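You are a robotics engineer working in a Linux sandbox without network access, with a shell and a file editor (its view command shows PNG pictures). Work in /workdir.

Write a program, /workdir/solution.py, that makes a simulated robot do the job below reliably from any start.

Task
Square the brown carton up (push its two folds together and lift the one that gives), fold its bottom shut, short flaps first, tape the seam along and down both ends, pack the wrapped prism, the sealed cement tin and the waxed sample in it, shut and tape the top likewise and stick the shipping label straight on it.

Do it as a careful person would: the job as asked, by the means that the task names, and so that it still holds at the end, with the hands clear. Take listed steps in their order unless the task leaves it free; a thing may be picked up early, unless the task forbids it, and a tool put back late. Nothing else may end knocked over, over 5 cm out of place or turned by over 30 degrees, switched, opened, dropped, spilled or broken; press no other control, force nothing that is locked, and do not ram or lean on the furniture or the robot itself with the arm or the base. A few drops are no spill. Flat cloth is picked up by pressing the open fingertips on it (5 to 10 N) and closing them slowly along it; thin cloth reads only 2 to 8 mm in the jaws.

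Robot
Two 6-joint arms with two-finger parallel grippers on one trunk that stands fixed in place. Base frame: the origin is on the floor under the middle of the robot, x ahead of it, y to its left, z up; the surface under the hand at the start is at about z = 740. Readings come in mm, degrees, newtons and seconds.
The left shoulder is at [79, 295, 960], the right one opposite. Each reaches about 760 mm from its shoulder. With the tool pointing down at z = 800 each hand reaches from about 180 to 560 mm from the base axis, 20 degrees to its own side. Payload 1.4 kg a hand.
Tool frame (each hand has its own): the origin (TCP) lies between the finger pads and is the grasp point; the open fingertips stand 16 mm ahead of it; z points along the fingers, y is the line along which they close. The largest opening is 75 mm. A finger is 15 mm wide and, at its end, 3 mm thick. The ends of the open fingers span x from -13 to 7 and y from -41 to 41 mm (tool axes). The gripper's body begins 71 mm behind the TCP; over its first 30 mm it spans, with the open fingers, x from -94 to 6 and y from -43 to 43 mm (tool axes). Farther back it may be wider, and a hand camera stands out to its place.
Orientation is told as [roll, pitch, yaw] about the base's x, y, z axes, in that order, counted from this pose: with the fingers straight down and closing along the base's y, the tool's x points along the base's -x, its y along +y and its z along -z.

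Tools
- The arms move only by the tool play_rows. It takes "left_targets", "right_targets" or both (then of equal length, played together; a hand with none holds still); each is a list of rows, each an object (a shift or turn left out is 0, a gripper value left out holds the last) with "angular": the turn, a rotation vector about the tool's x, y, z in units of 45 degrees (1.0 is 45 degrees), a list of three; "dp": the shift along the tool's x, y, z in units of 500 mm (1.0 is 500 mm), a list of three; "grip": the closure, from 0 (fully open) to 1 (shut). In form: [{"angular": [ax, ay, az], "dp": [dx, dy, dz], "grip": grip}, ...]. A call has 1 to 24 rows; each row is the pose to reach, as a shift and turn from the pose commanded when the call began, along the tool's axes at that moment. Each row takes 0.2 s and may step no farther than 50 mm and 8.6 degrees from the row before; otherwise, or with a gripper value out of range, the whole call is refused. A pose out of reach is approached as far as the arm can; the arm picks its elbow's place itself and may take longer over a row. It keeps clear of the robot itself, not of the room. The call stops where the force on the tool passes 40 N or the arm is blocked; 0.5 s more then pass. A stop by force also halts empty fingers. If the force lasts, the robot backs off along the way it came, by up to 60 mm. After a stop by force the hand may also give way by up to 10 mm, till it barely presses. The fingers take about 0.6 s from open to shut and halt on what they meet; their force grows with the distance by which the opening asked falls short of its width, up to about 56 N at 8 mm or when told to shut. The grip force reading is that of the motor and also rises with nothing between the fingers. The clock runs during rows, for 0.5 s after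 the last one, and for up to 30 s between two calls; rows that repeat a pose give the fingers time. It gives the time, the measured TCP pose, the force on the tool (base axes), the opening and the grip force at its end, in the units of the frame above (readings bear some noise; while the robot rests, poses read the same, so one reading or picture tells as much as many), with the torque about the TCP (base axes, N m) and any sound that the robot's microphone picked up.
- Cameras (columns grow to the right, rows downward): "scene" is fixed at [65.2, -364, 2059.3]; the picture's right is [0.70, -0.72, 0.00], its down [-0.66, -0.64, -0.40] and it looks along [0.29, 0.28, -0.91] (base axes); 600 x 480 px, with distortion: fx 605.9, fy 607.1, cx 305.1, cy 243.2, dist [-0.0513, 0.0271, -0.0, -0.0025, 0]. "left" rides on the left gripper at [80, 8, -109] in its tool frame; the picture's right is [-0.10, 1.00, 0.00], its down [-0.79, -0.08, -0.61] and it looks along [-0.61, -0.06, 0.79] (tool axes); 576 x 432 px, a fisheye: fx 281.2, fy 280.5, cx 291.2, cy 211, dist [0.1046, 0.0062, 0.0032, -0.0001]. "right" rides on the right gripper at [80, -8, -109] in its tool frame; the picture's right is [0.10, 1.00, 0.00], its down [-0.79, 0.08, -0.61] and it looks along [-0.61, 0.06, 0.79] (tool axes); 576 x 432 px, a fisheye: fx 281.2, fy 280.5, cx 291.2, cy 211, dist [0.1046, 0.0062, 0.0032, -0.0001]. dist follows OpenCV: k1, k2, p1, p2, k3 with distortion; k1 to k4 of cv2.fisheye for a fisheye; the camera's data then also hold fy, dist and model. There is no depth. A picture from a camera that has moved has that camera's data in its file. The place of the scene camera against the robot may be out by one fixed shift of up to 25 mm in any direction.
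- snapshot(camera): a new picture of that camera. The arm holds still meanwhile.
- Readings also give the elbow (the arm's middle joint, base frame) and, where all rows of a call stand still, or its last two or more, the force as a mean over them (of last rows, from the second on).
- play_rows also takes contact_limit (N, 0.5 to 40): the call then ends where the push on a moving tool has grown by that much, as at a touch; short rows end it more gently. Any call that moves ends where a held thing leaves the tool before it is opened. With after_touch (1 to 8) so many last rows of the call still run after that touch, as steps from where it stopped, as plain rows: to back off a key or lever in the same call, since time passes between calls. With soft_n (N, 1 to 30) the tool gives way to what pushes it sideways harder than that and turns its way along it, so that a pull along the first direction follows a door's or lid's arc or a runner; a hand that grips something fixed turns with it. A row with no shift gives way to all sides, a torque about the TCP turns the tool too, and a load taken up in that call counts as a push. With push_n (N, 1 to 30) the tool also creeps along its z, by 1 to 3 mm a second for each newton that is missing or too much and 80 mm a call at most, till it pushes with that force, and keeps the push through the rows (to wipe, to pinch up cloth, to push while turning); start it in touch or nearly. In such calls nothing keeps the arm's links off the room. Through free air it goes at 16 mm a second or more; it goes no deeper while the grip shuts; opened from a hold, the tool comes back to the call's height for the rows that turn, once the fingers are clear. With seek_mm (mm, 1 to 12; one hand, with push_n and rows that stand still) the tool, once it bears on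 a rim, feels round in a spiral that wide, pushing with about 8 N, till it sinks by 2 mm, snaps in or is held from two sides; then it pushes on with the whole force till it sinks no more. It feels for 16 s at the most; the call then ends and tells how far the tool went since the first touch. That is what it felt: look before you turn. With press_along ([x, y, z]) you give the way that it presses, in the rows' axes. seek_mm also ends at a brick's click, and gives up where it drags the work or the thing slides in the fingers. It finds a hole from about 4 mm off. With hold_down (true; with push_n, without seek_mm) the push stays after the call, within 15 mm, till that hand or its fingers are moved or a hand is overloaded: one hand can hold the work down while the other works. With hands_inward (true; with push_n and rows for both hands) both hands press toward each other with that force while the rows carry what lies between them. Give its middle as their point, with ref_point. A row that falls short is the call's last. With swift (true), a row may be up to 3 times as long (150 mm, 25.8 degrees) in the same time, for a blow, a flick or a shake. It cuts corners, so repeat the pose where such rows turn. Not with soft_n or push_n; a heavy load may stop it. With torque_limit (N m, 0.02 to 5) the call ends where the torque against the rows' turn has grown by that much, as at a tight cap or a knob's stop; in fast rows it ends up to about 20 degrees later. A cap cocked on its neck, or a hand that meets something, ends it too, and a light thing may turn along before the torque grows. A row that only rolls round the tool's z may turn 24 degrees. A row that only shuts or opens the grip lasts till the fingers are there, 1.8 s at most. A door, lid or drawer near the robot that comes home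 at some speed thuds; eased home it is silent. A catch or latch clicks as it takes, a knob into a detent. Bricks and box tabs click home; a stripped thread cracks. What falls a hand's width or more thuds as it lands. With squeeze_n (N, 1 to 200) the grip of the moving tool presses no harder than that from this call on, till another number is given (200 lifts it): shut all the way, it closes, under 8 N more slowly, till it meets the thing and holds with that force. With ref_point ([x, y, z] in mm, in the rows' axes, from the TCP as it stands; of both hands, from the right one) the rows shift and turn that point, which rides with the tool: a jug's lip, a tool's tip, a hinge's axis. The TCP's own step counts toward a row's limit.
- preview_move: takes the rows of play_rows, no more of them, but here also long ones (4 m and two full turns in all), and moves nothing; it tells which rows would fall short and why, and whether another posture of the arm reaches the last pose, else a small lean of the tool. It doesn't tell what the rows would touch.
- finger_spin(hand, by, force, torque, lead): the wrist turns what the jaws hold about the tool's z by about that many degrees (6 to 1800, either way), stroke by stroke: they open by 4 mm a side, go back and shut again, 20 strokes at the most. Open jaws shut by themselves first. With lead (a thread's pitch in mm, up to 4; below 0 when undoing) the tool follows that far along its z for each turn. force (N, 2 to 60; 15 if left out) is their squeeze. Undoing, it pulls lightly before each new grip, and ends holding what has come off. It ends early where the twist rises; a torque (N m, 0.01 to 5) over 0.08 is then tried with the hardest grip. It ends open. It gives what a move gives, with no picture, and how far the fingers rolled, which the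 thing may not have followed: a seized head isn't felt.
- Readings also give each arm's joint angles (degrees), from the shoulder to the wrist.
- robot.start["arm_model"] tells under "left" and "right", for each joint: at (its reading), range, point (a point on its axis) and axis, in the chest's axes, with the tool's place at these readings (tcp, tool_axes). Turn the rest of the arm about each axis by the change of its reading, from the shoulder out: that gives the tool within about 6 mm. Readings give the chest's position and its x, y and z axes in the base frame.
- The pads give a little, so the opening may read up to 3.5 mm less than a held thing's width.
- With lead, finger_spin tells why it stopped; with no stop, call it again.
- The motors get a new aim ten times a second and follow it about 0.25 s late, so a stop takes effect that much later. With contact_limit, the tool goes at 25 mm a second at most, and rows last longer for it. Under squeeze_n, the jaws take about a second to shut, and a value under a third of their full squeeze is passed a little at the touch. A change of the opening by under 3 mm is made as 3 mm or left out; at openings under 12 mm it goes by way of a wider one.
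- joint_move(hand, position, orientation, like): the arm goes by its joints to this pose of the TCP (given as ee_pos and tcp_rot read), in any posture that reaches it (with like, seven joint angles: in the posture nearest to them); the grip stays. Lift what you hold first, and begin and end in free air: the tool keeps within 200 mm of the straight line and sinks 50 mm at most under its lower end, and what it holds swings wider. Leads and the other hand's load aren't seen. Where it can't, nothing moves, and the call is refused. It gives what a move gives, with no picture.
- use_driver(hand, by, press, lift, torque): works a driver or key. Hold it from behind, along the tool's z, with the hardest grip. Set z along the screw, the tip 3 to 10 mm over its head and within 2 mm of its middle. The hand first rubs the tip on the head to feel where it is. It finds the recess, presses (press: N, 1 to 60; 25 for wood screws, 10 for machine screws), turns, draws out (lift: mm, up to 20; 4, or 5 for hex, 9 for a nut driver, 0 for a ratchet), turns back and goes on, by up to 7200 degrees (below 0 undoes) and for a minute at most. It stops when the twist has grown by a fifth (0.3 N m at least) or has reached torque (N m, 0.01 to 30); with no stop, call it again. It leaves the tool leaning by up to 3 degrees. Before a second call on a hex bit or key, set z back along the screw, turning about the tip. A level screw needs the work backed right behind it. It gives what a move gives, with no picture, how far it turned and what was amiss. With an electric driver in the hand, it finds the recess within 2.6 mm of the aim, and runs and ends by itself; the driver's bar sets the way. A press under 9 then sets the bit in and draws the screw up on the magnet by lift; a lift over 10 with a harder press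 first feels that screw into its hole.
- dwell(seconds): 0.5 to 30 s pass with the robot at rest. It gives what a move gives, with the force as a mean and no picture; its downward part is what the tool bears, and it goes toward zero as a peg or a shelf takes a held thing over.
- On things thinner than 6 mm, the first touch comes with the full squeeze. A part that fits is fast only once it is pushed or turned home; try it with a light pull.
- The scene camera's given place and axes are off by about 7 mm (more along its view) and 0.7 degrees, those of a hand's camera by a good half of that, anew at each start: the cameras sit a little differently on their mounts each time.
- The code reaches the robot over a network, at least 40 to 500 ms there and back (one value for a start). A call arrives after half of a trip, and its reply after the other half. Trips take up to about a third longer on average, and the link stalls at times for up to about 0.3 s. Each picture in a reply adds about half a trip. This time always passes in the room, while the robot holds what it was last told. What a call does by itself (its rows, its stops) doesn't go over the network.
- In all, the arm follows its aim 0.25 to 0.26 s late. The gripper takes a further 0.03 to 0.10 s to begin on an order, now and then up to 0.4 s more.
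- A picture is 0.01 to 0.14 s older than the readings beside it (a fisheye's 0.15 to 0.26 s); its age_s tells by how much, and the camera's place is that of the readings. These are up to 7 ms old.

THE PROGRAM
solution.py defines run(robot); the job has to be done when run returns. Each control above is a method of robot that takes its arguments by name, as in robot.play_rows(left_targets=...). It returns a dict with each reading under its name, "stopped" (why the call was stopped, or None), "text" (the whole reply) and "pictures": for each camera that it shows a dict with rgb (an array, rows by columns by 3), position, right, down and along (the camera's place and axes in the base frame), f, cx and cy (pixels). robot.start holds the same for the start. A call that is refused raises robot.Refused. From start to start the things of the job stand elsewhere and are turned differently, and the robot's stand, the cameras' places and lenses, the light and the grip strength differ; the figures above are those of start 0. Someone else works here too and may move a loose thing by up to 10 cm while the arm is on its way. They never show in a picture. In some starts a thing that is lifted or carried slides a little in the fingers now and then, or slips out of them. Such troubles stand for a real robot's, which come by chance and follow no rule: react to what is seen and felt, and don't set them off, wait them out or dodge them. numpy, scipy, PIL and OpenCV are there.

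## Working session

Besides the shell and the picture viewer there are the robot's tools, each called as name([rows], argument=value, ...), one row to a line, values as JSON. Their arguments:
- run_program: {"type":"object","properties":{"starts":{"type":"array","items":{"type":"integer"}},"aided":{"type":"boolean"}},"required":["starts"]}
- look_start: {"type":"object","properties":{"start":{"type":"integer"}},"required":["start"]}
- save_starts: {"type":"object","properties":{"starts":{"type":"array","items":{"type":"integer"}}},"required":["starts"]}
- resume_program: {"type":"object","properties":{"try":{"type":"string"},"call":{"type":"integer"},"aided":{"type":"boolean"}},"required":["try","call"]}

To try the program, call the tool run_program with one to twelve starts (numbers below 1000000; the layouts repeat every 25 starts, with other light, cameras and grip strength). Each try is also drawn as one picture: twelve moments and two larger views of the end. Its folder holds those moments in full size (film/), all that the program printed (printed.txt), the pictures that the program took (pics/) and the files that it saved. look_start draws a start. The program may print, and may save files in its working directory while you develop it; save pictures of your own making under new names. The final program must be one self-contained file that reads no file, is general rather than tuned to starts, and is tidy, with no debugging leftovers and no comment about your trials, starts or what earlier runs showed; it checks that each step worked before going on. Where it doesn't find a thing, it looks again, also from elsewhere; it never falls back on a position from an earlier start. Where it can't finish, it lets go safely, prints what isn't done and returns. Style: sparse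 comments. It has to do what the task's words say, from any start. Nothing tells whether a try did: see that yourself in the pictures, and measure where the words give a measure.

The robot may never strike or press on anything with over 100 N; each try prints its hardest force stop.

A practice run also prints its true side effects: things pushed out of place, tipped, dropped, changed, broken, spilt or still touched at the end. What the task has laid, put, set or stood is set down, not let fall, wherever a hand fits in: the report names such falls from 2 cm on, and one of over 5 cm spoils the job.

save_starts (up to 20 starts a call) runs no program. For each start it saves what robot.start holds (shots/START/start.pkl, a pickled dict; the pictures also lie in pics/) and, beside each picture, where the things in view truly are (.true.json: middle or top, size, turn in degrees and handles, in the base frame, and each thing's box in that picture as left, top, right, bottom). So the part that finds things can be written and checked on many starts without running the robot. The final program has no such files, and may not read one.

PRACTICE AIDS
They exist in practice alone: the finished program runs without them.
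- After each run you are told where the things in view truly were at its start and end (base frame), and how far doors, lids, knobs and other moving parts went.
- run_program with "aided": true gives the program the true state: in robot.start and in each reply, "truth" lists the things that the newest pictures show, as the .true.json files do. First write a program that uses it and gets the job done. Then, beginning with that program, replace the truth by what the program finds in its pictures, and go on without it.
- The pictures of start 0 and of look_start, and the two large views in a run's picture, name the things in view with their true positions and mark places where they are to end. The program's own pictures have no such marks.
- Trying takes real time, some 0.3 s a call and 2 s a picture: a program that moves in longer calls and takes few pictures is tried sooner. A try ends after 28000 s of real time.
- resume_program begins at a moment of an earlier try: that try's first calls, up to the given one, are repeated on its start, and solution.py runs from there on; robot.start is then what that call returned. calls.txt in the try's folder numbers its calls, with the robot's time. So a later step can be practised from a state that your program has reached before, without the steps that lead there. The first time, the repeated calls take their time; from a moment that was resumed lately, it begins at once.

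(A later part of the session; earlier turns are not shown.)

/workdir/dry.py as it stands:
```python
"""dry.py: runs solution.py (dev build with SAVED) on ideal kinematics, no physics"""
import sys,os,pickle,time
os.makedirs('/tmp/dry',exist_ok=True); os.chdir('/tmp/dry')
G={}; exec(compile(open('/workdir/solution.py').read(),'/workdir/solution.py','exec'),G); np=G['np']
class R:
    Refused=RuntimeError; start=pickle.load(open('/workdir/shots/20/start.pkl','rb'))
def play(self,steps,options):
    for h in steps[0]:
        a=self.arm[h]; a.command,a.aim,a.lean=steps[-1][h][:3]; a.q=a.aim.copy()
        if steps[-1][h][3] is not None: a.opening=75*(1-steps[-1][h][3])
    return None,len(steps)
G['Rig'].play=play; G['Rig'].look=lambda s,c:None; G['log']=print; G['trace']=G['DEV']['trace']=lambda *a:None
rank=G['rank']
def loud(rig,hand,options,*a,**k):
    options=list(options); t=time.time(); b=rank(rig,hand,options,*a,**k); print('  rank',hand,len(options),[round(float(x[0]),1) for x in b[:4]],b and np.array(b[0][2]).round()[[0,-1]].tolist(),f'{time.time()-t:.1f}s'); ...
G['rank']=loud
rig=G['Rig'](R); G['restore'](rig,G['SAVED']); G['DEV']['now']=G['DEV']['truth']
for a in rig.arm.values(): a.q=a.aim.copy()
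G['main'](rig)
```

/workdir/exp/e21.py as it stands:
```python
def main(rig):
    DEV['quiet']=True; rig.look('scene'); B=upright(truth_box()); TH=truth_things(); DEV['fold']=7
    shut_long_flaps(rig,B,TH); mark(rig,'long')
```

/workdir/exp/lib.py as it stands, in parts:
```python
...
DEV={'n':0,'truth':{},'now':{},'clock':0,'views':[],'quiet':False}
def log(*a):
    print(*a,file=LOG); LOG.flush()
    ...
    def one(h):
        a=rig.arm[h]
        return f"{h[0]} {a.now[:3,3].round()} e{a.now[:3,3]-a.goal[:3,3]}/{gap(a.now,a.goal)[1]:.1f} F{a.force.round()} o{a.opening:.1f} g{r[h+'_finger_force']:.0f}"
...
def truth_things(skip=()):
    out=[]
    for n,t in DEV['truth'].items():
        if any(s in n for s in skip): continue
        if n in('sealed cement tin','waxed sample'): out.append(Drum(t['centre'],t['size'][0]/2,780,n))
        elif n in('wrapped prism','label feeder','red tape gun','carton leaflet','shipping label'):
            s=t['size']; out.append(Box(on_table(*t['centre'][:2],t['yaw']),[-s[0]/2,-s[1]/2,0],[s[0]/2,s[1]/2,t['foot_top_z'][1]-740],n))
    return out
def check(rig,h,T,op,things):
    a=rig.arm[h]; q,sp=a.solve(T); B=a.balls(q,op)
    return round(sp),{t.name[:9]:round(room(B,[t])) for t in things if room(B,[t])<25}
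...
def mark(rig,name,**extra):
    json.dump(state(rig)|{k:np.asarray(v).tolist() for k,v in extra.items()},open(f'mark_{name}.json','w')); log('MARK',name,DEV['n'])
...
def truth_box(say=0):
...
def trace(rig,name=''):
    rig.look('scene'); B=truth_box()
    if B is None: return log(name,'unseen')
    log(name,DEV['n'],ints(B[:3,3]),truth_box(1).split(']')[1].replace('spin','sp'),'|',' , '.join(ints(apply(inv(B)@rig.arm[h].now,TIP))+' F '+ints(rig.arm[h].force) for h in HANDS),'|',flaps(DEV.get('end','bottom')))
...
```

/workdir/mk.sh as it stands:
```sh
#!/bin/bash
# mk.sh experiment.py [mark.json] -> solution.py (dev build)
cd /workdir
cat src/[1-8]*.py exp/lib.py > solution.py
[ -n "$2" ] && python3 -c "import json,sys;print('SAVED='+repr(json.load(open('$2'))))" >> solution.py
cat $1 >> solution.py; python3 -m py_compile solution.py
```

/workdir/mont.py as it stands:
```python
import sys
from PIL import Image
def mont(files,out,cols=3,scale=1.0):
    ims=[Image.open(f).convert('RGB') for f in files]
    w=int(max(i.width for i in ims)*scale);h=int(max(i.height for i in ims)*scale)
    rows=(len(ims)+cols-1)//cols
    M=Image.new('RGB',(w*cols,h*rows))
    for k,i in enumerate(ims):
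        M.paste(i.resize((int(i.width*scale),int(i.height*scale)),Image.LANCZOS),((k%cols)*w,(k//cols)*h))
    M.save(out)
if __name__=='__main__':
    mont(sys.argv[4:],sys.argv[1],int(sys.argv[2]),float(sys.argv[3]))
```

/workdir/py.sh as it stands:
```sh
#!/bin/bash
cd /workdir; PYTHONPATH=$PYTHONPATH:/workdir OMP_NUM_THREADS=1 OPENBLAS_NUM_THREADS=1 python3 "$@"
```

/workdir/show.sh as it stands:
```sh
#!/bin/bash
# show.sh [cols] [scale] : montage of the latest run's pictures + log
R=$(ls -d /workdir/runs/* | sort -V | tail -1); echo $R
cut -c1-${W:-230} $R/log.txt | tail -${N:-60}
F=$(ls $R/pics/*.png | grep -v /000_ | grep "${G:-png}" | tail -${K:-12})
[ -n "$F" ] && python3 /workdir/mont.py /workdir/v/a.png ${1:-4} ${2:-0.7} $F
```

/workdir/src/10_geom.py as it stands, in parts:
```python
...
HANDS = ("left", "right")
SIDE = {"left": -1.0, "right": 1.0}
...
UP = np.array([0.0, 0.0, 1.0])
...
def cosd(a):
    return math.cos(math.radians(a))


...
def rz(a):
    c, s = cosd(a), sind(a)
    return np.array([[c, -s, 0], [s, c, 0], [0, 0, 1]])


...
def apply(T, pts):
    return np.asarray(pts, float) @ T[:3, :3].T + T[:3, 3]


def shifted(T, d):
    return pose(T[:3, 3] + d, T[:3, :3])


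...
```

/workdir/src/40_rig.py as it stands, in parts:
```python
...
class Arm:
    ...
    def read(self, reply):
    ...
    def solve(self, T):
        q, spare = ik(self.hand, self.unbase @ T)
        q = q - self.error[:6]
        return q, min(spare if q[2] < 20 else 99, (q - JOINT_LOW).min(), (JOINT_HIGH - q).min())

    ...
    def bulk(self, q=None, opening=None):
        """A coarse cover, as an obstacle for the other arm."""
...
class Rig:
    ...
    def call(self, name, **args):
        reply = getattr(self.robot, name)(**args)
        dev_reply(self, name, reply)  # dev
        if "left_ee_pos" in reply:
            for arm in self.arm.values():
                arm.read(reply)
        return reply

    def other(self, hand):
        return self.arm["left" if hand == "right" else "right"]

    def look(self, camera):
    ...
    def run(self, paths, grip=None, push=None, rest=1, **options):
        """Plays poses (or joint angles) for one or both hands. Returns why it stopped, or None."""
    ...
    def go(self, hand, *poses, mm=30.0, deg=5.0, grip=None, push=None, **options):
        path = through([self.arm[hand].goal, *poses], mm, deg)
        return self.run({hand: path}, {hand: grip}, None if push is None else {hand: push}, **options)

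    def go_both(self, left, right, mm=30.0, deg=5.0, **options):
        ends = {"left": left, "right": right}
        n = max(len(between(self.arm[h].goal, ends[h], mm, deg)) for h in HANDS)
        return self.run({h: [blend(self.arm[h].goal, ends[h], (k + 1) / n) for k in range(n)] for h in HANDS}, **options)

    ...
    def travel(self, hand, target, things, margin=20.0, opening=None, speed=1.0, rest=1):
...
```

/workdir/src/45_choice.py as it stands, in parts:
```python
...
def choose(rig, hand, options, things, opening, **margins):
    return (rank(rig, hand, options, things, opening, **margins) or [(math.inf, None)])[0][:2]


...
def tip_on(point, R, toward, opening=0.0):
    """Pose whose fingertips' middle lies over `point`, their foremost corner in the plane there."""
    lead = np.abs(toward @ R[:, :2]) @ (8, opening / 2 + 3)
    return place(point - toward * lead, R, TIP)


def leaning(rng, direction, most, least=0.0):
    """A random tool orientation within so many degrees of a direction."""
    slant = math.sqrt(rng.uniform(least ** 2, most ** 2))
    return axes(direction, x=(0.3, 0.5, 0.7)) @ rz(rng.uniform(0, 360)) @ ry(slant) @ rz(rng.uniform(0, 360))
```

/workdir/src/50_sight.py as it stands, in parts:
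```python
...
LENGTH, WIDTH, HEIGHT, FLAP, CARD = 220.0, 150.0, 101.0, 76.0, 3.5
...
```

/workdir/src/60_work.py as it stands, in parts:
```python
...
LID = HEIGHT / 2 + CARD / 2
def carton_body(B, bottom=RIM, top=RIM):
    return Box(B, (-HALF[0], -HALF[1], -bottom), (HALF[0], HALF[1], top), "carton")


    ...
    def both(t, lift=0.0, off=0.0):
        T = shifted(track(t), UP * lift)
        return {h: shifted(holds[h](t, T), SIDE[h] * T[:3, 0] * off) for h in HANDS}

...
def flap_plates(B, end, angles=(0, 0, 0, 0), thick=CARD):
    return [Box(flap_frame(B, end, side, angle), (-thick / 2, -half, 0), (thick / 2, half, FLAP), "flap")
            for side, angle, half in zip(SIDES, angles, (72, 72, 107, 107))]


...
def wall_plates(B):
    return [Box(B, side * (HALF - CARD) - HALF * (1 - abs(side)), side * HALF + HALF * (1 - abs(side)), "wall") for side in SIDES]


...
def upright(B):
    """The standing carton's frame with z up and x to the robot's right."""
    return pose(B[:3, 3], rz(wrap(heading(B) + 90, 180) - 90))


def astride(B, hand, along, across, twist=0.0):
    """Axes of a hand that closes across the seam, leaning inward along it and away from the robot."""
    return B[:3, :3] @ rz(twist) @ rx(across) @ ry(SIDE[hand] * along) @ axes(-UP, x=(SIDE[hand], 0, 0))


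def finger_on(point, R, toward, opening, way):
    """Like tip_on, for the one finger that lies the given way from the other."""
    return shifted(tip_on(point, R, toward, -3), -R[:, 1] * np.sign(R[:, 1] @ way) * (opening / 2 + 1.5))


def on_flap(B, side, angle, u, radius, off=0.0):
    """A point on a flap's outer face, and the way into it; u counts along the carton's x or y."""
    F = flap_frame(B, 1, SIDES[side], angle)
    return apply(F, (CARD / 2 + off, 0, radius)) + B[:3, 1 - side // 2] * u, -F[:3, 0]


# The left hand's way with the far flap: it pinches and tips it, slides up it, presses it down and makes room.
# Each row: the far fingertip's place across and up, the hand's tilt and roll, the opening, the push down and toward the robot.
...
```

View /workdir/v/a.png

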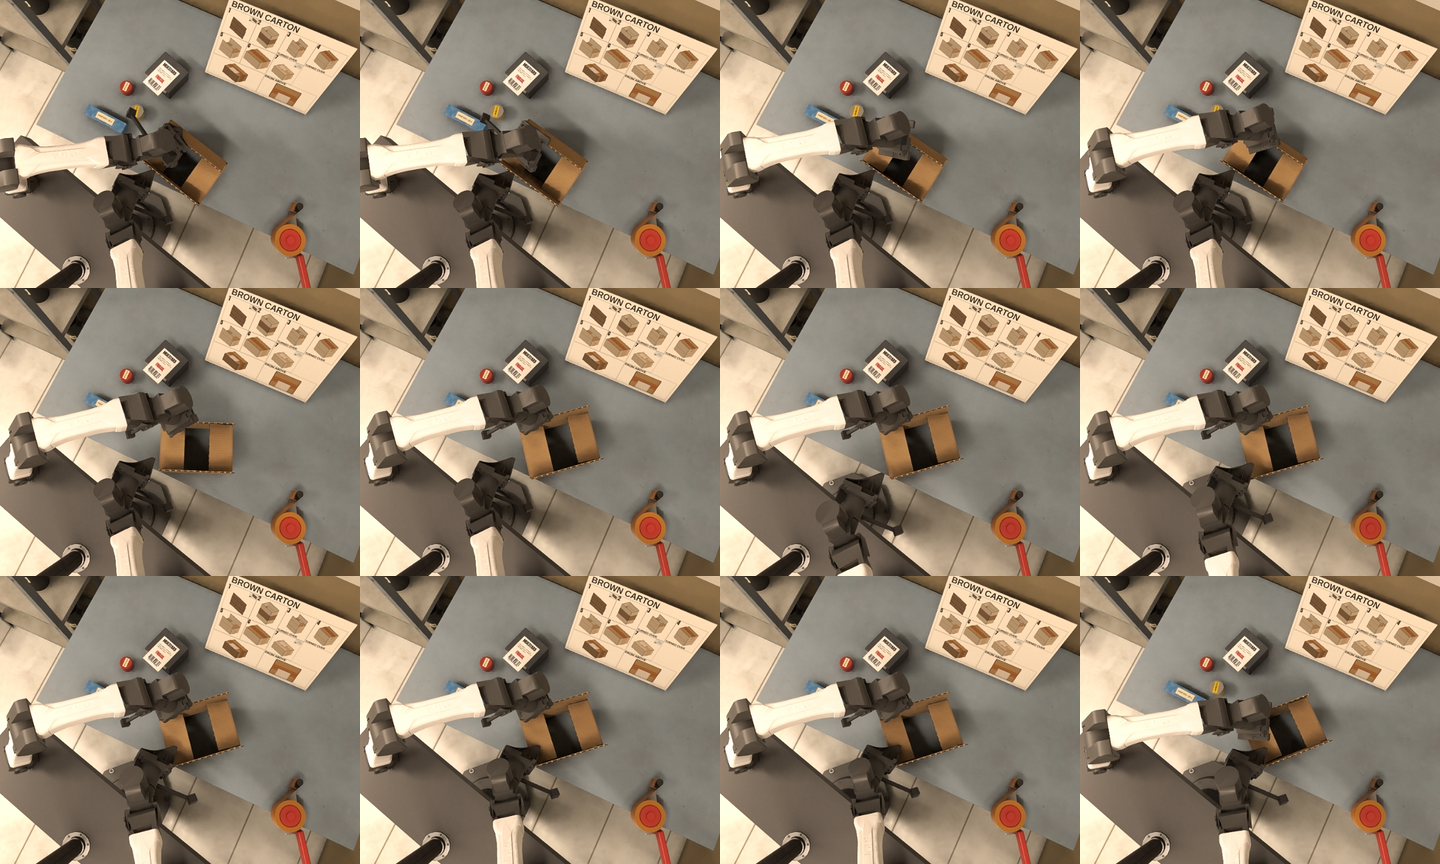

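```bash
cd /workdir
python3 - <<'E'
s=open('/workdir/src/60_work.py').read()
s=s[:s.index("# The left hand's way with the far flap")]
s+='''# How a hand tips the far flap while its inner finger holds a short flap down.
# Each row: the outer fingertip's place across and up, the hand's tilt, the opening, the push down.
HOOK = np.array([(115, 14, 22, 60, 3), (98, 9, 28, 38, 3.5), (80, 1, 34, 16, 5), (74, 0, 42, 8, 5)])
SPREAD = 56.0


def crease_push(angle):
    return 0.6 + 4.8 * min(1, angle / 55)


def shut_long_flaps(rig, B, hooker, things):
    """Both hands hold the short flaps down and one tips the far flap over them; then the near flap is folded, then the far one."""
    away, sign, arm, helper = B[:3, 1], SIDE[hooker], rig.arm[hooker], rig.other(hooker).hand

    def shape(*angles):
        return wall_plates(B) + flap_plates(B, 1, angles)

    def hook(along, t):
        across, up, tilt, opening, down = [np.interp(t, range(len(HOOK)), column) for column in HOOK.T]
        T = finger_on(apply(B, (sign * 68, across, HEIGHT / 2 + up)), astride(B, hooker, along, tilt), -UP, opening, away)
        return T, 1 - opening / 75, -UP * down

    def press(R, side, u, radius, angle, off=0.0):
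        point, into = on_flap(B, side, angle, u, radius, off)
        return tip_on(point, R, into)

    def hook_options():
        for along in range(29, 54, 3):
            way = functools.partial(hook, along)
            yield abs(along - 44) / 3, [way(0)[0], way(3)[0]], way

    def short_options():
        for _ in range(300):
            way = functools.partial(press, leaning(rig.rng, sign * B[:3, 0] - UP, 25), int(sign > 0), rig.rng.uniform(-30, 0), 45)
            yield 0, [(way(98), shape(98, 98, 40, 0))], way

    def near_options():
        for _ in range(800):
            u = rig.rng.uniform(-10, 40)
            way = functools.partial(press, leaning(rig.rng, away + 1.3 * sign * B[:3, 0] - UP, 30), 3, sign * u, 56)
            yield (40 - u) / 4, [(way(0), [carton_body(B)]), way(45), (way(90), [carton_body(B, top=LID)])], way

    def pull(R, u, angle, off=0.0):
        point, into = on_flap(B, 2, angle, u, 55, off)
        return finger_on(point, R, into, SPREAD, away)

    def far_options():
        for _ in range(300):
            twist, u = rig.rng.uniform(0, 45), rig.rng.uniform(55, 85)
            way = functools.partial(pull, astride(B, hooker, rig.rng.uniform(15, 50), 0, -sign * twist), sign * u)
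            yield twist / 8 + u / 10, [shifted(way(0, 8), UP * 45), way(45), (way(90), [carton_body(B, top=LID)])], way

    def play(times):
        poses, grips, forces = zip(*[tip(t) for t in times])
        rig.run({hooker: poses}, {hooker: list(grips)}, {hooker: list(forces)})

    tip = choose(rig, hooker, hook_options(), things, 40)[1]
    busy = [arm.bulk(arm.solve(tip(t)[0])[0], 75 * (1 - tip(t)[1])) for t in (0, 3)]
    short = choose(rig, helper, short_options(), things + busy, 0)[1]
    near = choose(rig, helper, near_options(), things + busy[1:], 0)[1]
    far = choose(rig, hooker, far_options(), things + [rig.arm[helper].bulk(rig.arm[helper].solve(near(90))[0], 0)], SPREAD)[1]
    around = things + [carton_body(B)]
    rig.travel(hooker, shifted(tip(0)[0], UP * 105), around, opening=60)
    rig.travel(helper, shifted(short(70), UP * 75), around, opening=0)
    rig.go_both(**{hooker: tip(0)[0], helper: short(98)}, mm=12, push=dict.fromkeys(HANDS, -UP * 3))
    play(np.linspace(0.25, 3, 12))
    trace(rig, "tipped")  # dev
    rig.go(helper, shifted(short(70), UP * 75))
    rig.travel(helper, near(0, 15), around)
    DEV['chunk'] = 6  # dev
    angles = np.r_[0, 0, np.linspace(5, 90, 18), 90, 90]
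    rig.run({helper: [near(a) for a in angles], hooker: [arm.aim]},
            push={helper: [on_flap(B, 3, a, 0, 0)[1] * (crease_push(a) + max(0, a - 75) / 4) for a in angles],
                  hooker: [-UP * 5 - away * crease_push(a) * cosd(a) * 0.7 for a in angles]})
    play(np.linspace(2.5, 0, 6))
    DEV['chunk'] = 0  # dev
    rig.go(hooker, shifted(tip(0)[0], UP * 105), shifted(far(0, 8), UP * 45), far(0, 8), mm=15, grip=1 - SPREAD / 75)
    DEV['chunk'] = 6  # dev
    rig.run({hooker: [far(a) for a in angles]},
            push={hooker: [on_flap(B, 2, a, 0, 0)[1] * (crease_push(a) + max(0, a - 75) / 2) for a in angles]})
    DEV['chunk'] = 0  # dev
    rig.go(helper, shifted(near(90, 40), -sign * B[:3, 0] * 30), mm=15)
    trace(rig, "pinned")  # dev
'''
open('/workdir/src/60_work.py','w').write(s)
E
sed -i "s/shut_long_flaps(rig,B,TH)/shut_long_flaps(rig,B,'left',TH)/" exp/e21.py && ./mk.sh exp/e21.py runs/056_start20/mark_short.json && ./py.sh dry.py
```

```text
  rank left 9 [0.0] [[28.0, 27.0, 91.0, 17.0, 61.0, -60.0], [32.0, 17.0, 117.0, -15.0, 71.0, -64.0]] 0.0s
  rank right 300 [0.0] [[5.0, 19.0, 110.0, 37.0, 52.0, 78.0], [5.0, 19.0, 110.0, 37.0, 52.0, 78.0]] 0.0s
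  rank right 800 [0.1] [[52.0, -10.0, 133.0, 6.0, 96.0, -67.0], [43.0, 5.0, 132.0, -8.0, 89.0, -73.0]] 0.0s
  rank left 300 [8.2] [[25.0, 32.0, 60.0, 52.0, 51.0, -47.0], [29.0, 18.0, 102.0, 22.0, 53.0, -42.0]] 0.0s
MARK long 108
```

resume_program(try="056_start20", call=108, aided=true)

```text
start 20: the program ran to its end; ended at 255 s after 34 calls; force stops 0; side effects: ship carton is still touched; ship carton left bottom is still touched; ship carton front bottom is still touched; ship carton right bottom is still touched; picture: runs/064_start20/film.png
truly, at the start (base frame, mm): brown carton middle [463.0, -23.0, 742.0], turned -74.0 degrees; wrapped prism middle [385.0, 274.0, 760.0], turned -79.0 degrees; brown carton inside top [420.0, -35.0, 818.0], turned -74.0 degrees; sealed cement tin middle [476.0, 202.0, 760.0], turned -155.0 degrees; waxed sample middle [526.0, 292.0, 760.0], turned -165.0 degrees; shipping label middle [624.0, 200.0, 815.0], turned -95.0 degrees; brown carton left bottom flap middle [371.0, -13.0, 748.0], turned to 0.0 degrees (shut 90.0, open 0.0); brown carton front bottom flap middle [377.0, -48.0, 742.0], turned to 0.0 degrees (shut 90.0, open 0.0); brown carton left wall middle [453.0, 11.0, 748.0], turned to 2.0 degrees (shut 90.0, open 0.0); brown carton back bottom flap middle [419.0, -191.0, 751.0], turned to 0.0 degrees (shut 90.0, open 0.0); brown carton back wall middle [505.0, -167.0, 751.0], turned to 178.0 degrees (shut 90.0, open 0.0); brown carton left top flap middle [534.0, 35.0, 748.0], turned to 0.0 degrees (shut 90.0, open 0.0); brown carton front top flap middle [548.0, 2.0, 742.0], turned to 0.0 degrees (shut 90.0, open 0.0); label feeder middle [650.0, 198.0, 777.0], turned -95.0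 degrees; brown carton back top flap middle [590.0, -142.0, 751.0], turned to 0.0 degrees (shut 90.0, open 0.0)
truly, at the end (base frame, mm): brown carton middle [399.0, -20.0, 897.0], turned -59.0 degrees; wrapped prism middle [385.0, 274.0, 760.0], turned -79.0 degrees; brown carton inside top [448.0, 34.0, 947.0], turned -59.0 degrees; waxed sample middle [526.0, 292.0, 760.0], turned -165.0 degrees; shipping label middle [624.0, 200.0, 815.0], turned -95.0 degrees; brown carton left bottom flap middle [415.0, 97.0, 895.0], turned to 126.8 degrees (shut 90.0, open 0.0); brown carton front bottom flap middle [370.0, 2.0, 978.0], turned to -2.4 degrees (shut 90.0, open 0.0); brown carton left wall middle [406.0, 114.0, 861.0], turned to 93.0 degrees (shut 90.0, open 0.0); brown carton right bottom flap middle [477.0, -20.0, 985.0], turned to 74.8 degrees (shut 90.0, open 0.0); brown carton right wall middle [514.0, -62.0, 948.0], turned to 93.0 degrees (shut 90.0, open 0.0); brown carton front top flap middle [428.0, -42.0, 816.0], turned to 2.1 degrees (shut 90.0, open 0.0); brown carton back wall middle [521.0, 72.0, 912.0], turned to 87.0 degrees (shut 90.0, open 0.0); brown carton left top flap middle [433.0, 91.0, 784.0], turned to 1.2 degrees (shut 90.0, open 0.0); brown carton back bottom flap middle [484.0, 87.0, 990.0], turned to 19.2 degrees (shut 90.0, open 0.0); brown carton back top flap middle [548.0, 49.0, 831.0], turned to 0.5 degrees (shut 90.0, open 0.0); brown carton right top flap middle [540.0, -84.0, 870.0], turned to -0.0 degrees (shut 90.0, open 0.0)
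truly, parts that move: brown carton left bottom flap turns from 90 (shut) to 0 (open) degrees: 0 at the start, 0 to 126.8 on the way, 126.8 at the end; brown carton front bottom flap turns from 90 (shut) to 0 (open) degrees: 0 at the start, -2.4 to 14.1 on the way, -2.4 at the end; brown carton left wall turns from 90 (shut) to 0 (open) degrees: 2 at the start, 2 to 93 on the way, 93 at the end; brown carton back bottom flap turns from 90 (shut) to 0 (open) degrees: 0 at the start, 0 to 41 on the way, 19.2 at the end; brown carton back wall turns from 90 (shut) to 0 (open) degrees: 178 at the start, 87 to 178 on the way, 87 at the end; brown carton left top flap turns from 90 (shut) to 0 (open) degrees: 0 at the start, 0 to 1.2 on the way, 1.2 at the end; brown carton front top flap turns from 90 (shut) to 0 (open) degrees: 0 at the start, -9.2 to 4.2 on the way, 2.1 at the end; brown carton back top flap turns from 90 (shut) to 0 (open) degrees: 0 at the start, -0.1 to 2.2 on the way, 0.5 at the end
```

```bash
cd /workdir && K=12 ./show.sh 4 0.6
```

```text
/workdir/runs/064_start20
114 t218 l [498 18 925] e[0 0 0]/0.0 F[-0 -1 1] o8.7 g4 ['stopped in row 13 (left hand): the held thing left the tool; the commanded pose is now the measured one']
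tipped 116 429 -60 866  yaw -90.0 sp 180.0 tip -0.0 th 89.2 | -66 -74 -50 F 4 0 5 , 71 9 -46 F 0 1 1 | 100 99 0 37
 121 433 -60 867  yaw -88.7 sp -180.0 tip 0.1 th 89.3 | -64 -73 -49 F 5 -3 4 , -41 68 -119 F -7 -1 1 | 86 99 11 38
 123 461 -62 866  yaw -75.5 sp 180.0 tip -0.0 th 89.4 | -63 -70 -50 F 9 0 3 , -56 70 -88 F -10 -3 4 | 87 99 14 40
 125 478 -54 866  yaw -70.3 sp -180.0 tip -0.0 th 89.4 | -63 -69 -51 F 9 2 2 , -52 79 -54 F -9 -2 10 | 87 98 1 40
 127 485 -48 866  yaw -68.4 sp -179.7 tip 0.0 th 89.4 | -62 -69 -51 F 9 3 1 , -52 79 -53 F -10 -5 15 | 87 98 1 41
 129 488 -60 866  yaw -72.3 sp -180.0 tip -0.0 th 88.1 | -54 -53 -53 F -1 1 1 , -48 94 -14 F 0 1 0 | 87 108 1 20
 131 488 -63 866  yaw -72.8 sp -180.0 tip -0.0 th 88.1 | -56 -52 -54 F -3 1 1 , -49 94 -15 F -1 0 0 | 87 107 1 19
 134 501 -55 866  yaw -76.4 sp -180.0 tip 0.0 th 88.1 | -71 31 -91 F 3 -1 0 , -39 111 -15 F 0 0 0 | 87 77 1 19
 136 489 -58 873  yaw -75.9 sp -175.1 tip 0.0 th 88.1 | -85 45 -67 F 4 0 2 , -39 97 -17 F -1 0 0 | 87 77 0 19
 138 495 -28 872  yaw -62.0 sp -175.1 tip -0.0 th 92.2 | -74 49 -48 F 2 -1 3 , -38 104 -17 F -1 0 1 | 75 106 -2 19
 140 458 24 905  yaw -59.7 sp -171.0 tip 22.2 th 92.8 | -41 48 0 F 0 0 3 , 10 102 15 F 0 0 1 | 75 126 -2 19
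pinned 142 460 26 905  yaw -58.6 sp -172.4 tip 22.8 th 93.0 | -41 48 0 F 0 0 2 , 66 77 -58 F -1 0 -2 | 75 127 -2 19
MARK long 142
```

View /workdir/v/a.png

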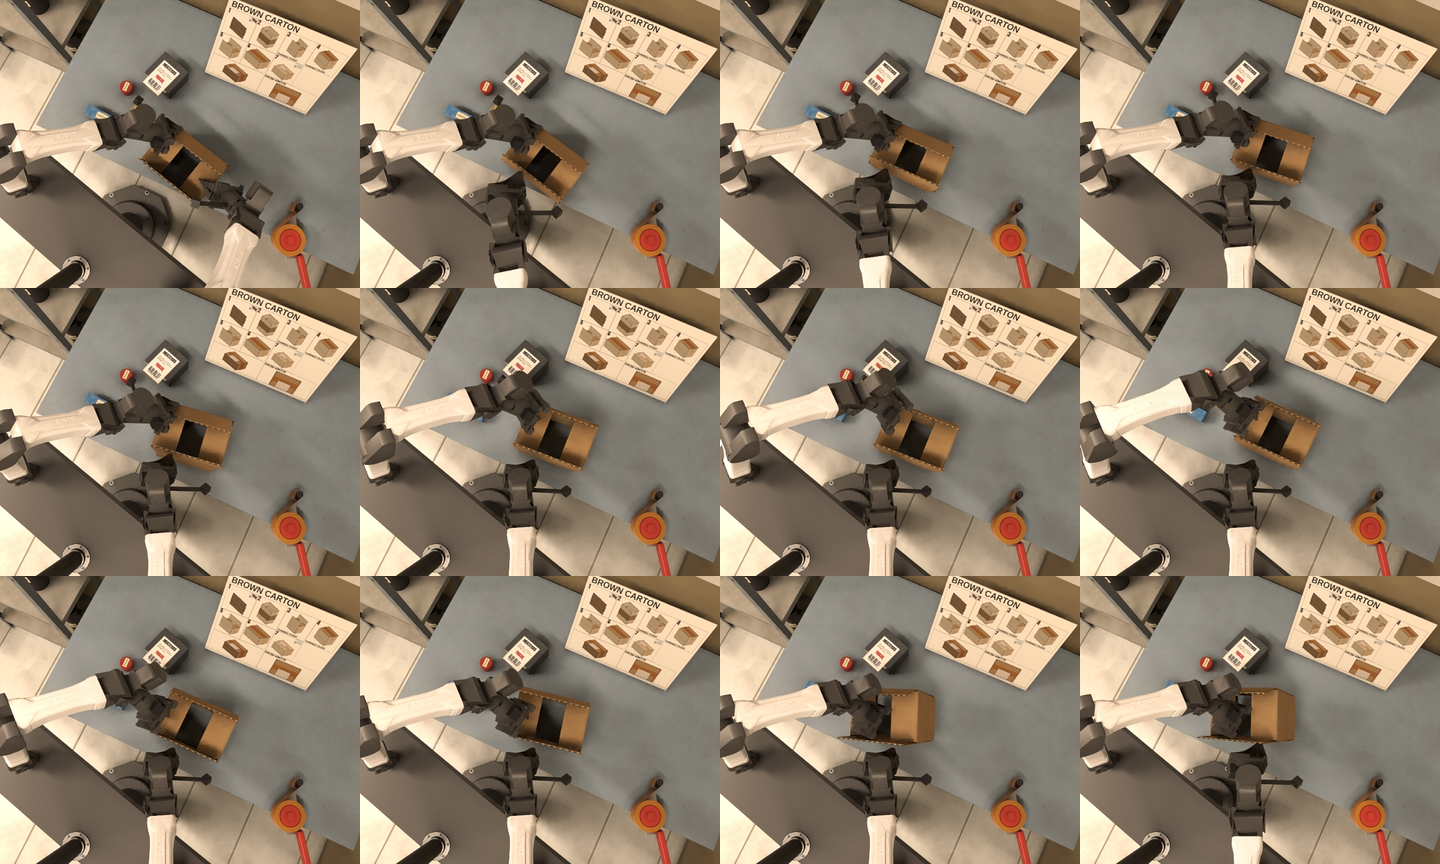

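```bash
cd /workdir
cat > exp/e22.py <<'E'
def main(rig):
    DEV['quiet']=True; rig.look('scene'); B=upright(truth_box()); TH=truth_things()
    def P(h,a,off=0):
        side=int(h=='left'); pt,into=on_flap(B,side,a,0,52,off)
        return tip_on(pt,astride(B,h,30,10)@rz(-SIDE[h]*10),into),into
    for h in HANDS: rig.travel(h,P(h,50,15)[0],TH+[carton_body(B)],opening=0)
    def to(a0,a1,f):
        A=np.linspace(a0,a1,8); rig.run({h:[P(h,a)[0] for a in A] for h in HANDS},push={h:[P(h,a)[1]*np.interp(a,[70,130,138],[0,3,f]) for a in A] for h in HANDS})
    for f,wait in((4,0),(4,0),(4,10),(4,30),(10,30)):
        to(55,138,f); trace(rig,f'in {f} {wait}')
        if wait: rig.call('dwell',seconds=wait)
        to(138,45,f); trace(rig,'rest')
E
./mk.sh exp/e22.py runs/056_start20/mark_short.json
```

```text
(no output)
```

resume_program(try="056_start20", call=108, aided=true)

```text
start 20: the program ran to its end; ended at 304 s after 26 calls; force stops 0; side effects: none; picture: runs/065_start20/film.png
truly, at the start (base frame, mm): brown carton middle [463.0, -23.0, 742.0], turned -74.0 degrees; wrapped prism middle [385.0, 274.0, 760.0], turned -79.0 degrees; brown carton inside top [420.0, -35.0, 818.0], turned -74.0 degrees; sealed cement tin middle [476.0, 202.0, 760.0], turned -155.0 degrees; waxed sample middle [526.0, 292.0, 760.0], turned -165.0 degrees; shipping label middle [624.0, 200.0, 815.0], turned -95.0 degrees; brown carton left bottom flap middle [371.0, -13.0, 748.0], turned to 0.0 degrees (shut 90.0, open 0.0); brown carton front bottom flap middle [377.0, -48.0, 742.0], turned to 0.0 degrees (shut 90.0, open 0.0); brown carton left wall middle [453.0, 11.0, 748.0], turned to 2.0 degrees (shut 90.0, open 0.0); brown carton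 back bottom flap middle [419.0, -191.0, 751.0], turned to 0.0 degrees (shut 90.0, open 0.0); brown carton back wall middle [505.0, -167.0, 751.0], turned to 178.0 degrees (shut 90.0, open 0.0); brown carton left top flap middle [534.0, 35.0, 748.0], turned to 0.0 degrees (shut 90.0, open 0.0); brown carton front top flap middle [548.0, 2.0, 742.0], turned to 0.0 degrees (shut 90.0, open 0.0); label feeder middle [650.0, 198.0, 777.0], turned -95.0 degrees; brown carton back top flap middle [590.0, -142.0, 751.0], turned to 0.0 degrees (shut 90.0, open 0.0)
truly, at the end (base frame, mm): brown carton middle [354.0, -60.0, 866.0], turned -92.0 degrees; wrapped prism middle [385.0, 274.0, 760.0], turned -79.0 degrees; brown carton inside top [431.0, -62.0, 911.0], turned -92.0 degrees; sealed cement tin middle [476.0, 202.0, 760.0], turned -155.0 degrees; waxed sample middle [526.0, 292.0, 760.0], turned -165.0 degrees; shipping label middle [624.0, 200.0, 815.0], turned -95.0 degrees; brown carton left bottom flap middle [434.0, 11.0, 914.0], turned to 89.5 degrees (shut 90.0, open 0.0); brown carton right bottom flap middle [429.0, -136.0, 914.0], turned to 89.2 degrees (shut 90.0, open 0.0); brown carton left wall middle [435.0, 50.0, 866.0], turned to 90.1 degrees (shut 90.0, open 0.0); brown carton right wall middle [428.0, -174.0, 866.0], turned to 90.1 degrees (shut 90.0, open 0.0); brown carton front bottom flap middle [353.0, -60.0, 955.0], turned to -1.5 degrees (shut 90.0, open 0.0); brown carton back bottom flap middle [508.0, -64.0, 955.0], turned to 0.0 degrees (shut 90.0, open 0.0); brown carton back wall middle [508.0, -64.0, 866.0], turned to 89.9 degrees (shut 90.0, open 0.0); brown carton left top flap middle [435.0, 49.0, 782.0], turned to 1.2 degrees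 (shut 90.0, open 0.0); brown carton right top flap middle [428.0, -174.0, 782.0], turned to -0.0 degrees (shut 90.0, open 0.0); brown carton front top flap middle [355.0, -60.0, 778.0], turned to 0.9 degrees (shut 90.0, open 0.0)
truly, parts that move: brown carton left bottom flap turns from 90 (shut) to 0 (open) degrees: 0 at the start, 0 to 147.7 on the way, 89.5 at the end; brown carton front bottom flap turns from 90 (shut) to 0 (open) degrees: 0 at the start, -2.1 to 0.1 on the way, -1.5 at the end; brown carton left wall turns from 90 (shut) to 0 (open) degrees: 2 at the start, 2 to 90.6 on the way, 90.1 at the end; brown carton back bottom flap turns from 90 (shut) to 0 (open) degrees: 0 at the start, 0 to 0 on the way, 0 at the end; brown carton back wall turns from 90 (shut) to 0 (open) degrees: 178 at the start, 89.4 to 178 on the way, 89.9 at the end; brown carton left top flap turns from 90 (shut) to 0 (open) degrees: 0 at the start, 0 to 1.2 on the way, 1.2 at the end; brown carton front top flap turns from 90 (shut) to 0 (open) degrees: 0 at the start, 0 to 1 on the way, 0.9 at the end; brown carton back top flap turns from 90 (shut) to 0 (open) degrees: 0 at the start, 0 to 1.6 on the way, 1.2 at the end
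```

```bash
cd /workdir && G=xx ./show.sh 4 0.6
```

```text
/workdir/runs/065_start20
in 4 0 113 433 -63 866  yaw -92.0 sp -180.0 tip 0.0 th 90.6 | -73 2 -14 F 0 -2 4 , 71 -1 -14 F 0 2 4 | 141 141 -2 0
rest 115 433 -63 866  yaw -92.0 sp -180.0 tip 0.0 th 90.6 | -77 -1 -84 F 0 0 -1 , 77 0 -84 F 0 1 -2 | 76 76 -2 0
in 4 0 117 433 -63 866  yaw -91.7 sp -179.9 tip 0.0 th 90.5 | -74 2 -15 F 0 -2 4 , 74 1 -12 F 0 2 4 | 145 142 -2 0
rest 119 433 -63 866  yaw -91.7 sp -179.9 tip 0.0 th 90.5 | -76 -1 -86 F 0 0 -1 , 78 0 -84 F -1 0 -2 | 81 80 -2 0
in 4 10 121 433 -63 866  yaw -91.7 sp -179.9 tip 0.0 th 90.5 | -74 2 -16 F 0 -2 6 , 74 2 -11 F -1 1 3 | 146 140 -2 0
rest 124 433 -62 866  yaw -91.8 sp -179.9 tip 0.0 th 90.4 | -75 -1 -83 F -1 0 -1 , 78 0 -86 F -1 1 -1 | 89 85 -2 0
in 4 30 126 433 -62 866  yaw -91.8 sp -179.9 tip 0.0 th 90.4 | -77 3 -11 F 1 -2 4 , 74 2 -12 F 0 2 4 | 146 147 -2 0
rest 129 433 -62 866  yaw -91.8 sp -179.9 tip -0.0 th 90.4 | -76 -1 -84 F 0 -1 -1 , 77 1 -84 F 0 0 -2 | 89 89 -2 0
in 10 30 131 432 -62 866  yaw -92.0 sp -180.0 tip 0.0 th 90.4 | -78 6 -8 F 1 -7 13 , 78 3 -11 F 0 7 11 | 147 148 -2 0
rest 134 431 -62 866  yaw -91.7 sp -180.0 tip 0.0 th 90.1 | -78 -3 -84 F 0 1 -2 , 78 -1 -86 F 0 0 -2 | 89 90 -2 0
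```

```bash
cd /workdir
cp src/60_work.py exp/old_60_work.py
python3 - <<'E'
s=open('/workdir/src/60_work.py').read()
s=s[:s.index("# How a hand tips the far flap")].rstrip()+"\n"
open('/workdir/src/60_work.py','w').write(s)
E
cat > exp/e22.py <<'E'
def main(rig):
    DEV['quiet']=True; rig.look('scene'); B=upright(truth_box()); TH=truth_things()
    def P(h,a,off=0):
        side=int(h=='left'); pt,into=on_flap(B,side,a,0,52,off)
        return tip_on(pt,astride(B,h,30,10)@rz(-SIDE[h]*10),into),into
    for h in HANDS: rig.travel(h,P(h,50,15)[0],TH+[carton_body(B)],opening=0)
    def to(a0,a1,F,n=8):
        A=np.linspace(a0,a1,n); rig.run({h:[P(h,a)[0] for a in A] for h in HANDS},push={h:[P(h,a)[1]*np.interp(a,*F) for a in A] for h in HANDS})
    F=([70,130,138],[0,3,4]); to(55,140,F); rig.call('dwell',seconds=20); to(140,45,F); trace(rig,'rest'); mark(rig,'short')
    B=upright(truth_box())
    def P(h,a,off=0):
        side=2+int(h=='left'); pt,into=on_flap(B,side,a,0,56,off)
        return tip_on(pt,astride(B,h,38,15 if side==3 else -5),into),into
    for h in HANDS: log(check(rig,h,P(h,0,15)[0],0,TH)); rig.travel(h,P(h,0,15)[0],TH+[carton_body(B)],opening=0)
    rest=0
    for top,wait in((92,0),(92,20),(92,30),(115,0),(115,30),(115,30)):
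        F=([rest,rest+55],[0.5,5]); to(rest-5,top,F,int((top-rest)/5)+2); trace(rig,f'in {top} {wait}')
        if wait: t=time.time(); rig.call('dwell',seconds=wait); trace(rig,f'held {time.time()-t:.0f}')
        to(top,rest-10,([top-30,top],[0,2])); trace(rig,'rest'); rest=min(DEV['now'][f'brown carton {k} bottom flap']['now'] for k in('front','back'))
    rig.call('dwell',seconds=30); trace(rig,'later'); mark(rig,'long')
E
./mk.sh exp/e22.py runs/056_start20/mark_short.json
```

```text
(no output)
```

resume_program(try="056_start20", call=108, aided=true)

```text
start 20: the program ran to its end; ended at 434 s after 46 calls; force stops 0; side effects: ship carton back bottom is still touched; ship carton front bottom is still touched; picture: runs/066_start20/film.png
truly, at the start (base frame, mm): brown carton middle [463.0, -23.0, 742.0], turned -74.0 degrees; wrapped prism middle [385.0, 274.0, 760.0], turned -79.0 degrees; brown carton inside top [420.0, -35.0, 818.0], turned -74.0 degrees; sealed cement tin middle [476.0, 202.0, 760.0], turned -155.0 degrees; waxed sample middle [526.0, 292.0, 760.0], turned -165.0 degrees; shipping label middle [624.0, 200.0, 815.0], turned -95.0 degrees; brown carton left bottom flap middle [371.0, -13.0, 748.0], turned to 0.0 degrees (shut 90.0, open 0.0); brown carton front bottom flap middle [377.0, -48.0, 742.0], turned to 0.0 degrees (shut 90.0, open 0.0); brown carton left wall middle [453.0, 11.0, 748.0], turned to 2.0 degrees (shut 90.0, open 0.0); brown carton back bottom flap middle [419.0, -191.0, 751.0], turned to 0.0 degrees (shut 90.0, open 0.0); brown carton back wall middle [505.0, -167.0, 751.0], turned to 178.0 degrees (shut 90.0, open 0.0); brown carton left top flap middle [534.0, 35.0,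 748.0], turned to 0.0 degrees (shut 90.0, open 0.0); brown carton front top flap middle [548.0, 2.0, 742.0], turned to 0.0 degrees (shut 90.0, open 0.0); label feeder middle [650.0, 198.0, 777.0], turned -95.0 degrees; brown carton back top flap middle [590.0, -142.0, 751.0], turned to 0.0 degrees (shut 90.0, open 0.0)
truly, at the end (base frame, mm): brown carton middle [366.0, -94.0, 866.0], turned -50.0 degrees; wrapped prism middle [385.0, 274.0, 760.0], turned -79.0 degrees; brown carton inside top [424.0, -45.0, 911.0], turned -50.0 degrees; sealed cement tin middle [476.0, 202.0, 760.0], turned -155.0 degrees; waxed sample middle [526.0, 292.0, 760.0], turned -165.0 degrees; shipping label middle [624.0, 200.0, 815.0], turned -95.0 degrees; brown carton front bottom flap middle [365.0, -95.0, 955.0], turned to -2.5 degrees (shut 90.0, open 0.0); brown carton right bottom flap middle [475.0, -102.0, 911.0], turned to 93.9 degrees (shut 90.0, open 0.0); brown carton back bottom flap middle [489.0, 1.0, 955.0], turned to -3.2 degrees (shut 90.0, open 0.0); brown carton left bottom flap middle [378.0, 8.0, 911.0], turned to 93.2 degrees (shut 90.0, open 0.0); brown carton right wall middle [499.0, -132.0, 866.0], turned to 87.4 degrees (shut 90.0, open 0.0); brown carton back wall middle [487.0, 0.0, 866.0], turned to 92.6 degrees (shut 90.0, open 0.0); brown carton left wall middle [354.0, 38.0, 866.0], turned to 87.4 degrees (shut 90.0, open 0.0); brown carton right top flap middle [499.0, -133.0, 782.0], turned to 0.0 degrees (shut 90.0, open 0.0); brown carton back top flap middle [487.0, 0.0, 778.0], turned to 0.8 degrees (shut 90.0, open 0.0); brown carton front top flap middle [367.0, -94.0, 778.0], turned to 1.5 degrees (shut 90.0, open 0.0)
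truly, parts that move: brown carton left bottom flap turns from 90 (shut) to 0 (open) degrees: 0 at the start, 0 to 144.9 on the way, 93.2 at the end; brown carton front bottom flap turns from 90 (shut) to 0 (open) degrees: 0 at the start, -6.9 to 0.1 on the way, -2.5 at the end; brown carton left wall turns from 90 (shut) to 0 (open) degrees: 2 at the start, 2 to 90.6 on the way, 87.4 at the end; brown carton back bottom flap turns from 90 (shut) to 0 (open) degrees: 0 at the start, -9.1 to 0 on the way, -3.2 at the end; brown carton back wall turns from 90 (shut) to 0 (open) degrees: 178 at the start, 89.4 to 178 on the way, 92.6 at the end; brown carton left top flap turns from 90 (shut) to 0 (open) degrees: 0 at the start, 0 to 1.2 on the way, 1.2 at the end; brown carton front top flap turns from 90 (shut) to 0 (open) degrees: 0 at the start, 0 to 3.5 on the way, 1.5 at the end; brown carton back top flap turns from 90 (shut) to 0 (open) degrees: 0 at the start, 0 to 1.6 on the way, 0.8 at the end
```

```bash
cd /workdir && K=4 ./show.sh 4 0.6
```

```text
/workdir/runs/066_start20
rest 115 433 -62 866  yaw -91.8 sp -179.9 tip -0.0 th 90.5 | -77 -2 -84 F 0 -1 -2 , 78 1 -84 F 0 0 -2 | 87 88 -2 0
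MARK short 115
(62, {})
(-22, {})
!! spare right -12.7 [ 18.6  61.6  13.5  95.   53.6 -64.2]
in 92 0 119 425 -31 868  yaw -60.6 sp -178.8 tip 0.0 th 87.4 | 1 30 -31 F -1 0 2 , 46 -4 -39 F 4 0 2 | 104 88 -2 -1
!! spare right -16.7 [ 18.4  61.9  13.5  94.8  53.6 -64.5]
rest 121 423 -27 866  yaw -60.5 sp 180.0 tip 0.0 th 87.4 | -7 74 -107 F 4 -2 1 , 76 -79 -94 F -2 -1 2 | 94 88 -6 -6
!! spare right -17.7 [ 18.3  62.   13.5  94.8  53.6 -64.5]
in 92 20 123 424 -30 867  yaw -57.1 sp -179.3 tip -0.1 th 87.4 | 0 29 -32 F 0 1 2 , 48 -1 -38 F 4 1 0 | 107 88 -2 -1
held 21 125 424 -30 867  yaw -57.1 sp -179.3 tip -0.1 th 87.4 | 0 29 -31 F 0 0 2 , 48 -2 -38 F 4 1 1 | 107 88 -2 -1
!! spare right -21.3 [ 18.1  62.4  13.5  94.5  53.6 -64.8]
rest 127 419 -29 866  yaw -57.2 sp 180.0 tip 0.0 th 87.4 | -13 75 -108 F 5 -1 2 , 83 -77 -92 F -4 -2 3 | 94 88 -5 -6
!! spare right -17.5 [ 18.3  62.   13.5  94.8  53.6 -64.5]
in 92 30 129 423 -32 867  yaw -53.4 sp -179.8 tip -0.0 th 87.4 | -4 29 -32 F 0 0 3 , 47 2 -39 F 4 1 2 | 106 88 -2 -2
held 28 131 423 -32 867  yaw -53.4 sp -179.8 tip 0.0 th 87.4 | -4 29 -32 F 0 0 2 , 47 2 -38 F 3 1 1 | 106 88 -2 -2
!! spare right -21.1 [ 18.1  62.4  13.5  94.5  53.6 -64.8]
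rest 133 419 -32 866  yaw -54.5 sp 180.0 tip 0.0 th 87.4 | -19 74 -106 F 4 -2 1 , 86 -76 -91 F -5 -1 1 | 93 88 -4 -5
!! spare right -16.4 [ 18.4  61.9  13.5  94.9  53.6 -64.5]
in 115 0 136 416 -36 868  yaw -51.2 sp -179.2 tip -0.1 th 87.4 | -3 31 -17 F 0 3 8 , 53 -18 -25 F 0 0 2 | 119 94 -2 -1
!! spare right -20.1 [ 18.2  62.3  13.5  94.6  53.6 -64.7]
rest 138 423 -39 866  yaw -53.9 sp 180.0 tip 0.0 th 87.4 | -27 73 -106 F 4 -1 1 , 78 -77 -93 F -5 -2 2 | 92 91 -4 -4
!! spare right -16.3 [ 18.4  61.9  13.5  94.9  53.6 -64.5]
in 115 30 141 421 -40 867  yaw -51.9 sp -179.3 tip -0.1 th 87.4 | -9 29 -18 F 0 1 8 , 47 -18 -24 F 0 0 2 | 117 97 -2 -1
held 31 143 420 -41 867  yaw -51.8 sp -179.3 tip 0.1 th 87.4 | -9 30 -18 F 1 1 6 , 47 -19 -24 F 0 0 2 | 117 97 -2 -1
!! spare right -20.0 [ 18.2  62.3  13.5  94.6  53.6 -64.7]
rest 145 424 -40 866  yaw -49.9 sp -180.0 tip 0.0 th 87.4 | -36 73 -107 F 2 -2 2 , 87 -72 -89 F -1 0 1 | 94 94 -4 -3
!! spare right -15.7 [ 18.4  61.8  13.5  94.9  53.6 -64.4]
in 115 30 148 420 -43 867  yaw -49.0 sp -179.6 tip -0.0 th 87.4 | -12 30 -17 F 0 2 9 , 47 -18 -24 F 0 0 2 | 117 99 -2 -2
held 34 150 420 -43 867  yaw -49.1 sp -179.2 tip 0.0 th 87.4 | -11 31 -17 F 1 1 8 , 47 -19 -23 F 0 0 2 | 117 99 -2 -1
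!! spare right -19.5 [ 18.2  62.2  13.5  94.7  53.6 -64.6]
rest 152 427 -47 866  yaw -49.6 sp -180.0 tip 0.0 th 87.4 | -44 71 -105 F 3 -1 1 , 78 -73 -87 F -4 -1 1 | 94 94 -2 -3
later 154 427 -47 866  yaw -49.6 sp -180.0 tip 0.0 th 87.4 | -44 71 -105 F 3 -2 1 , 78 -73 -88 F -4 -1 0 | 94 93 -2 -3
MARK long 154
```

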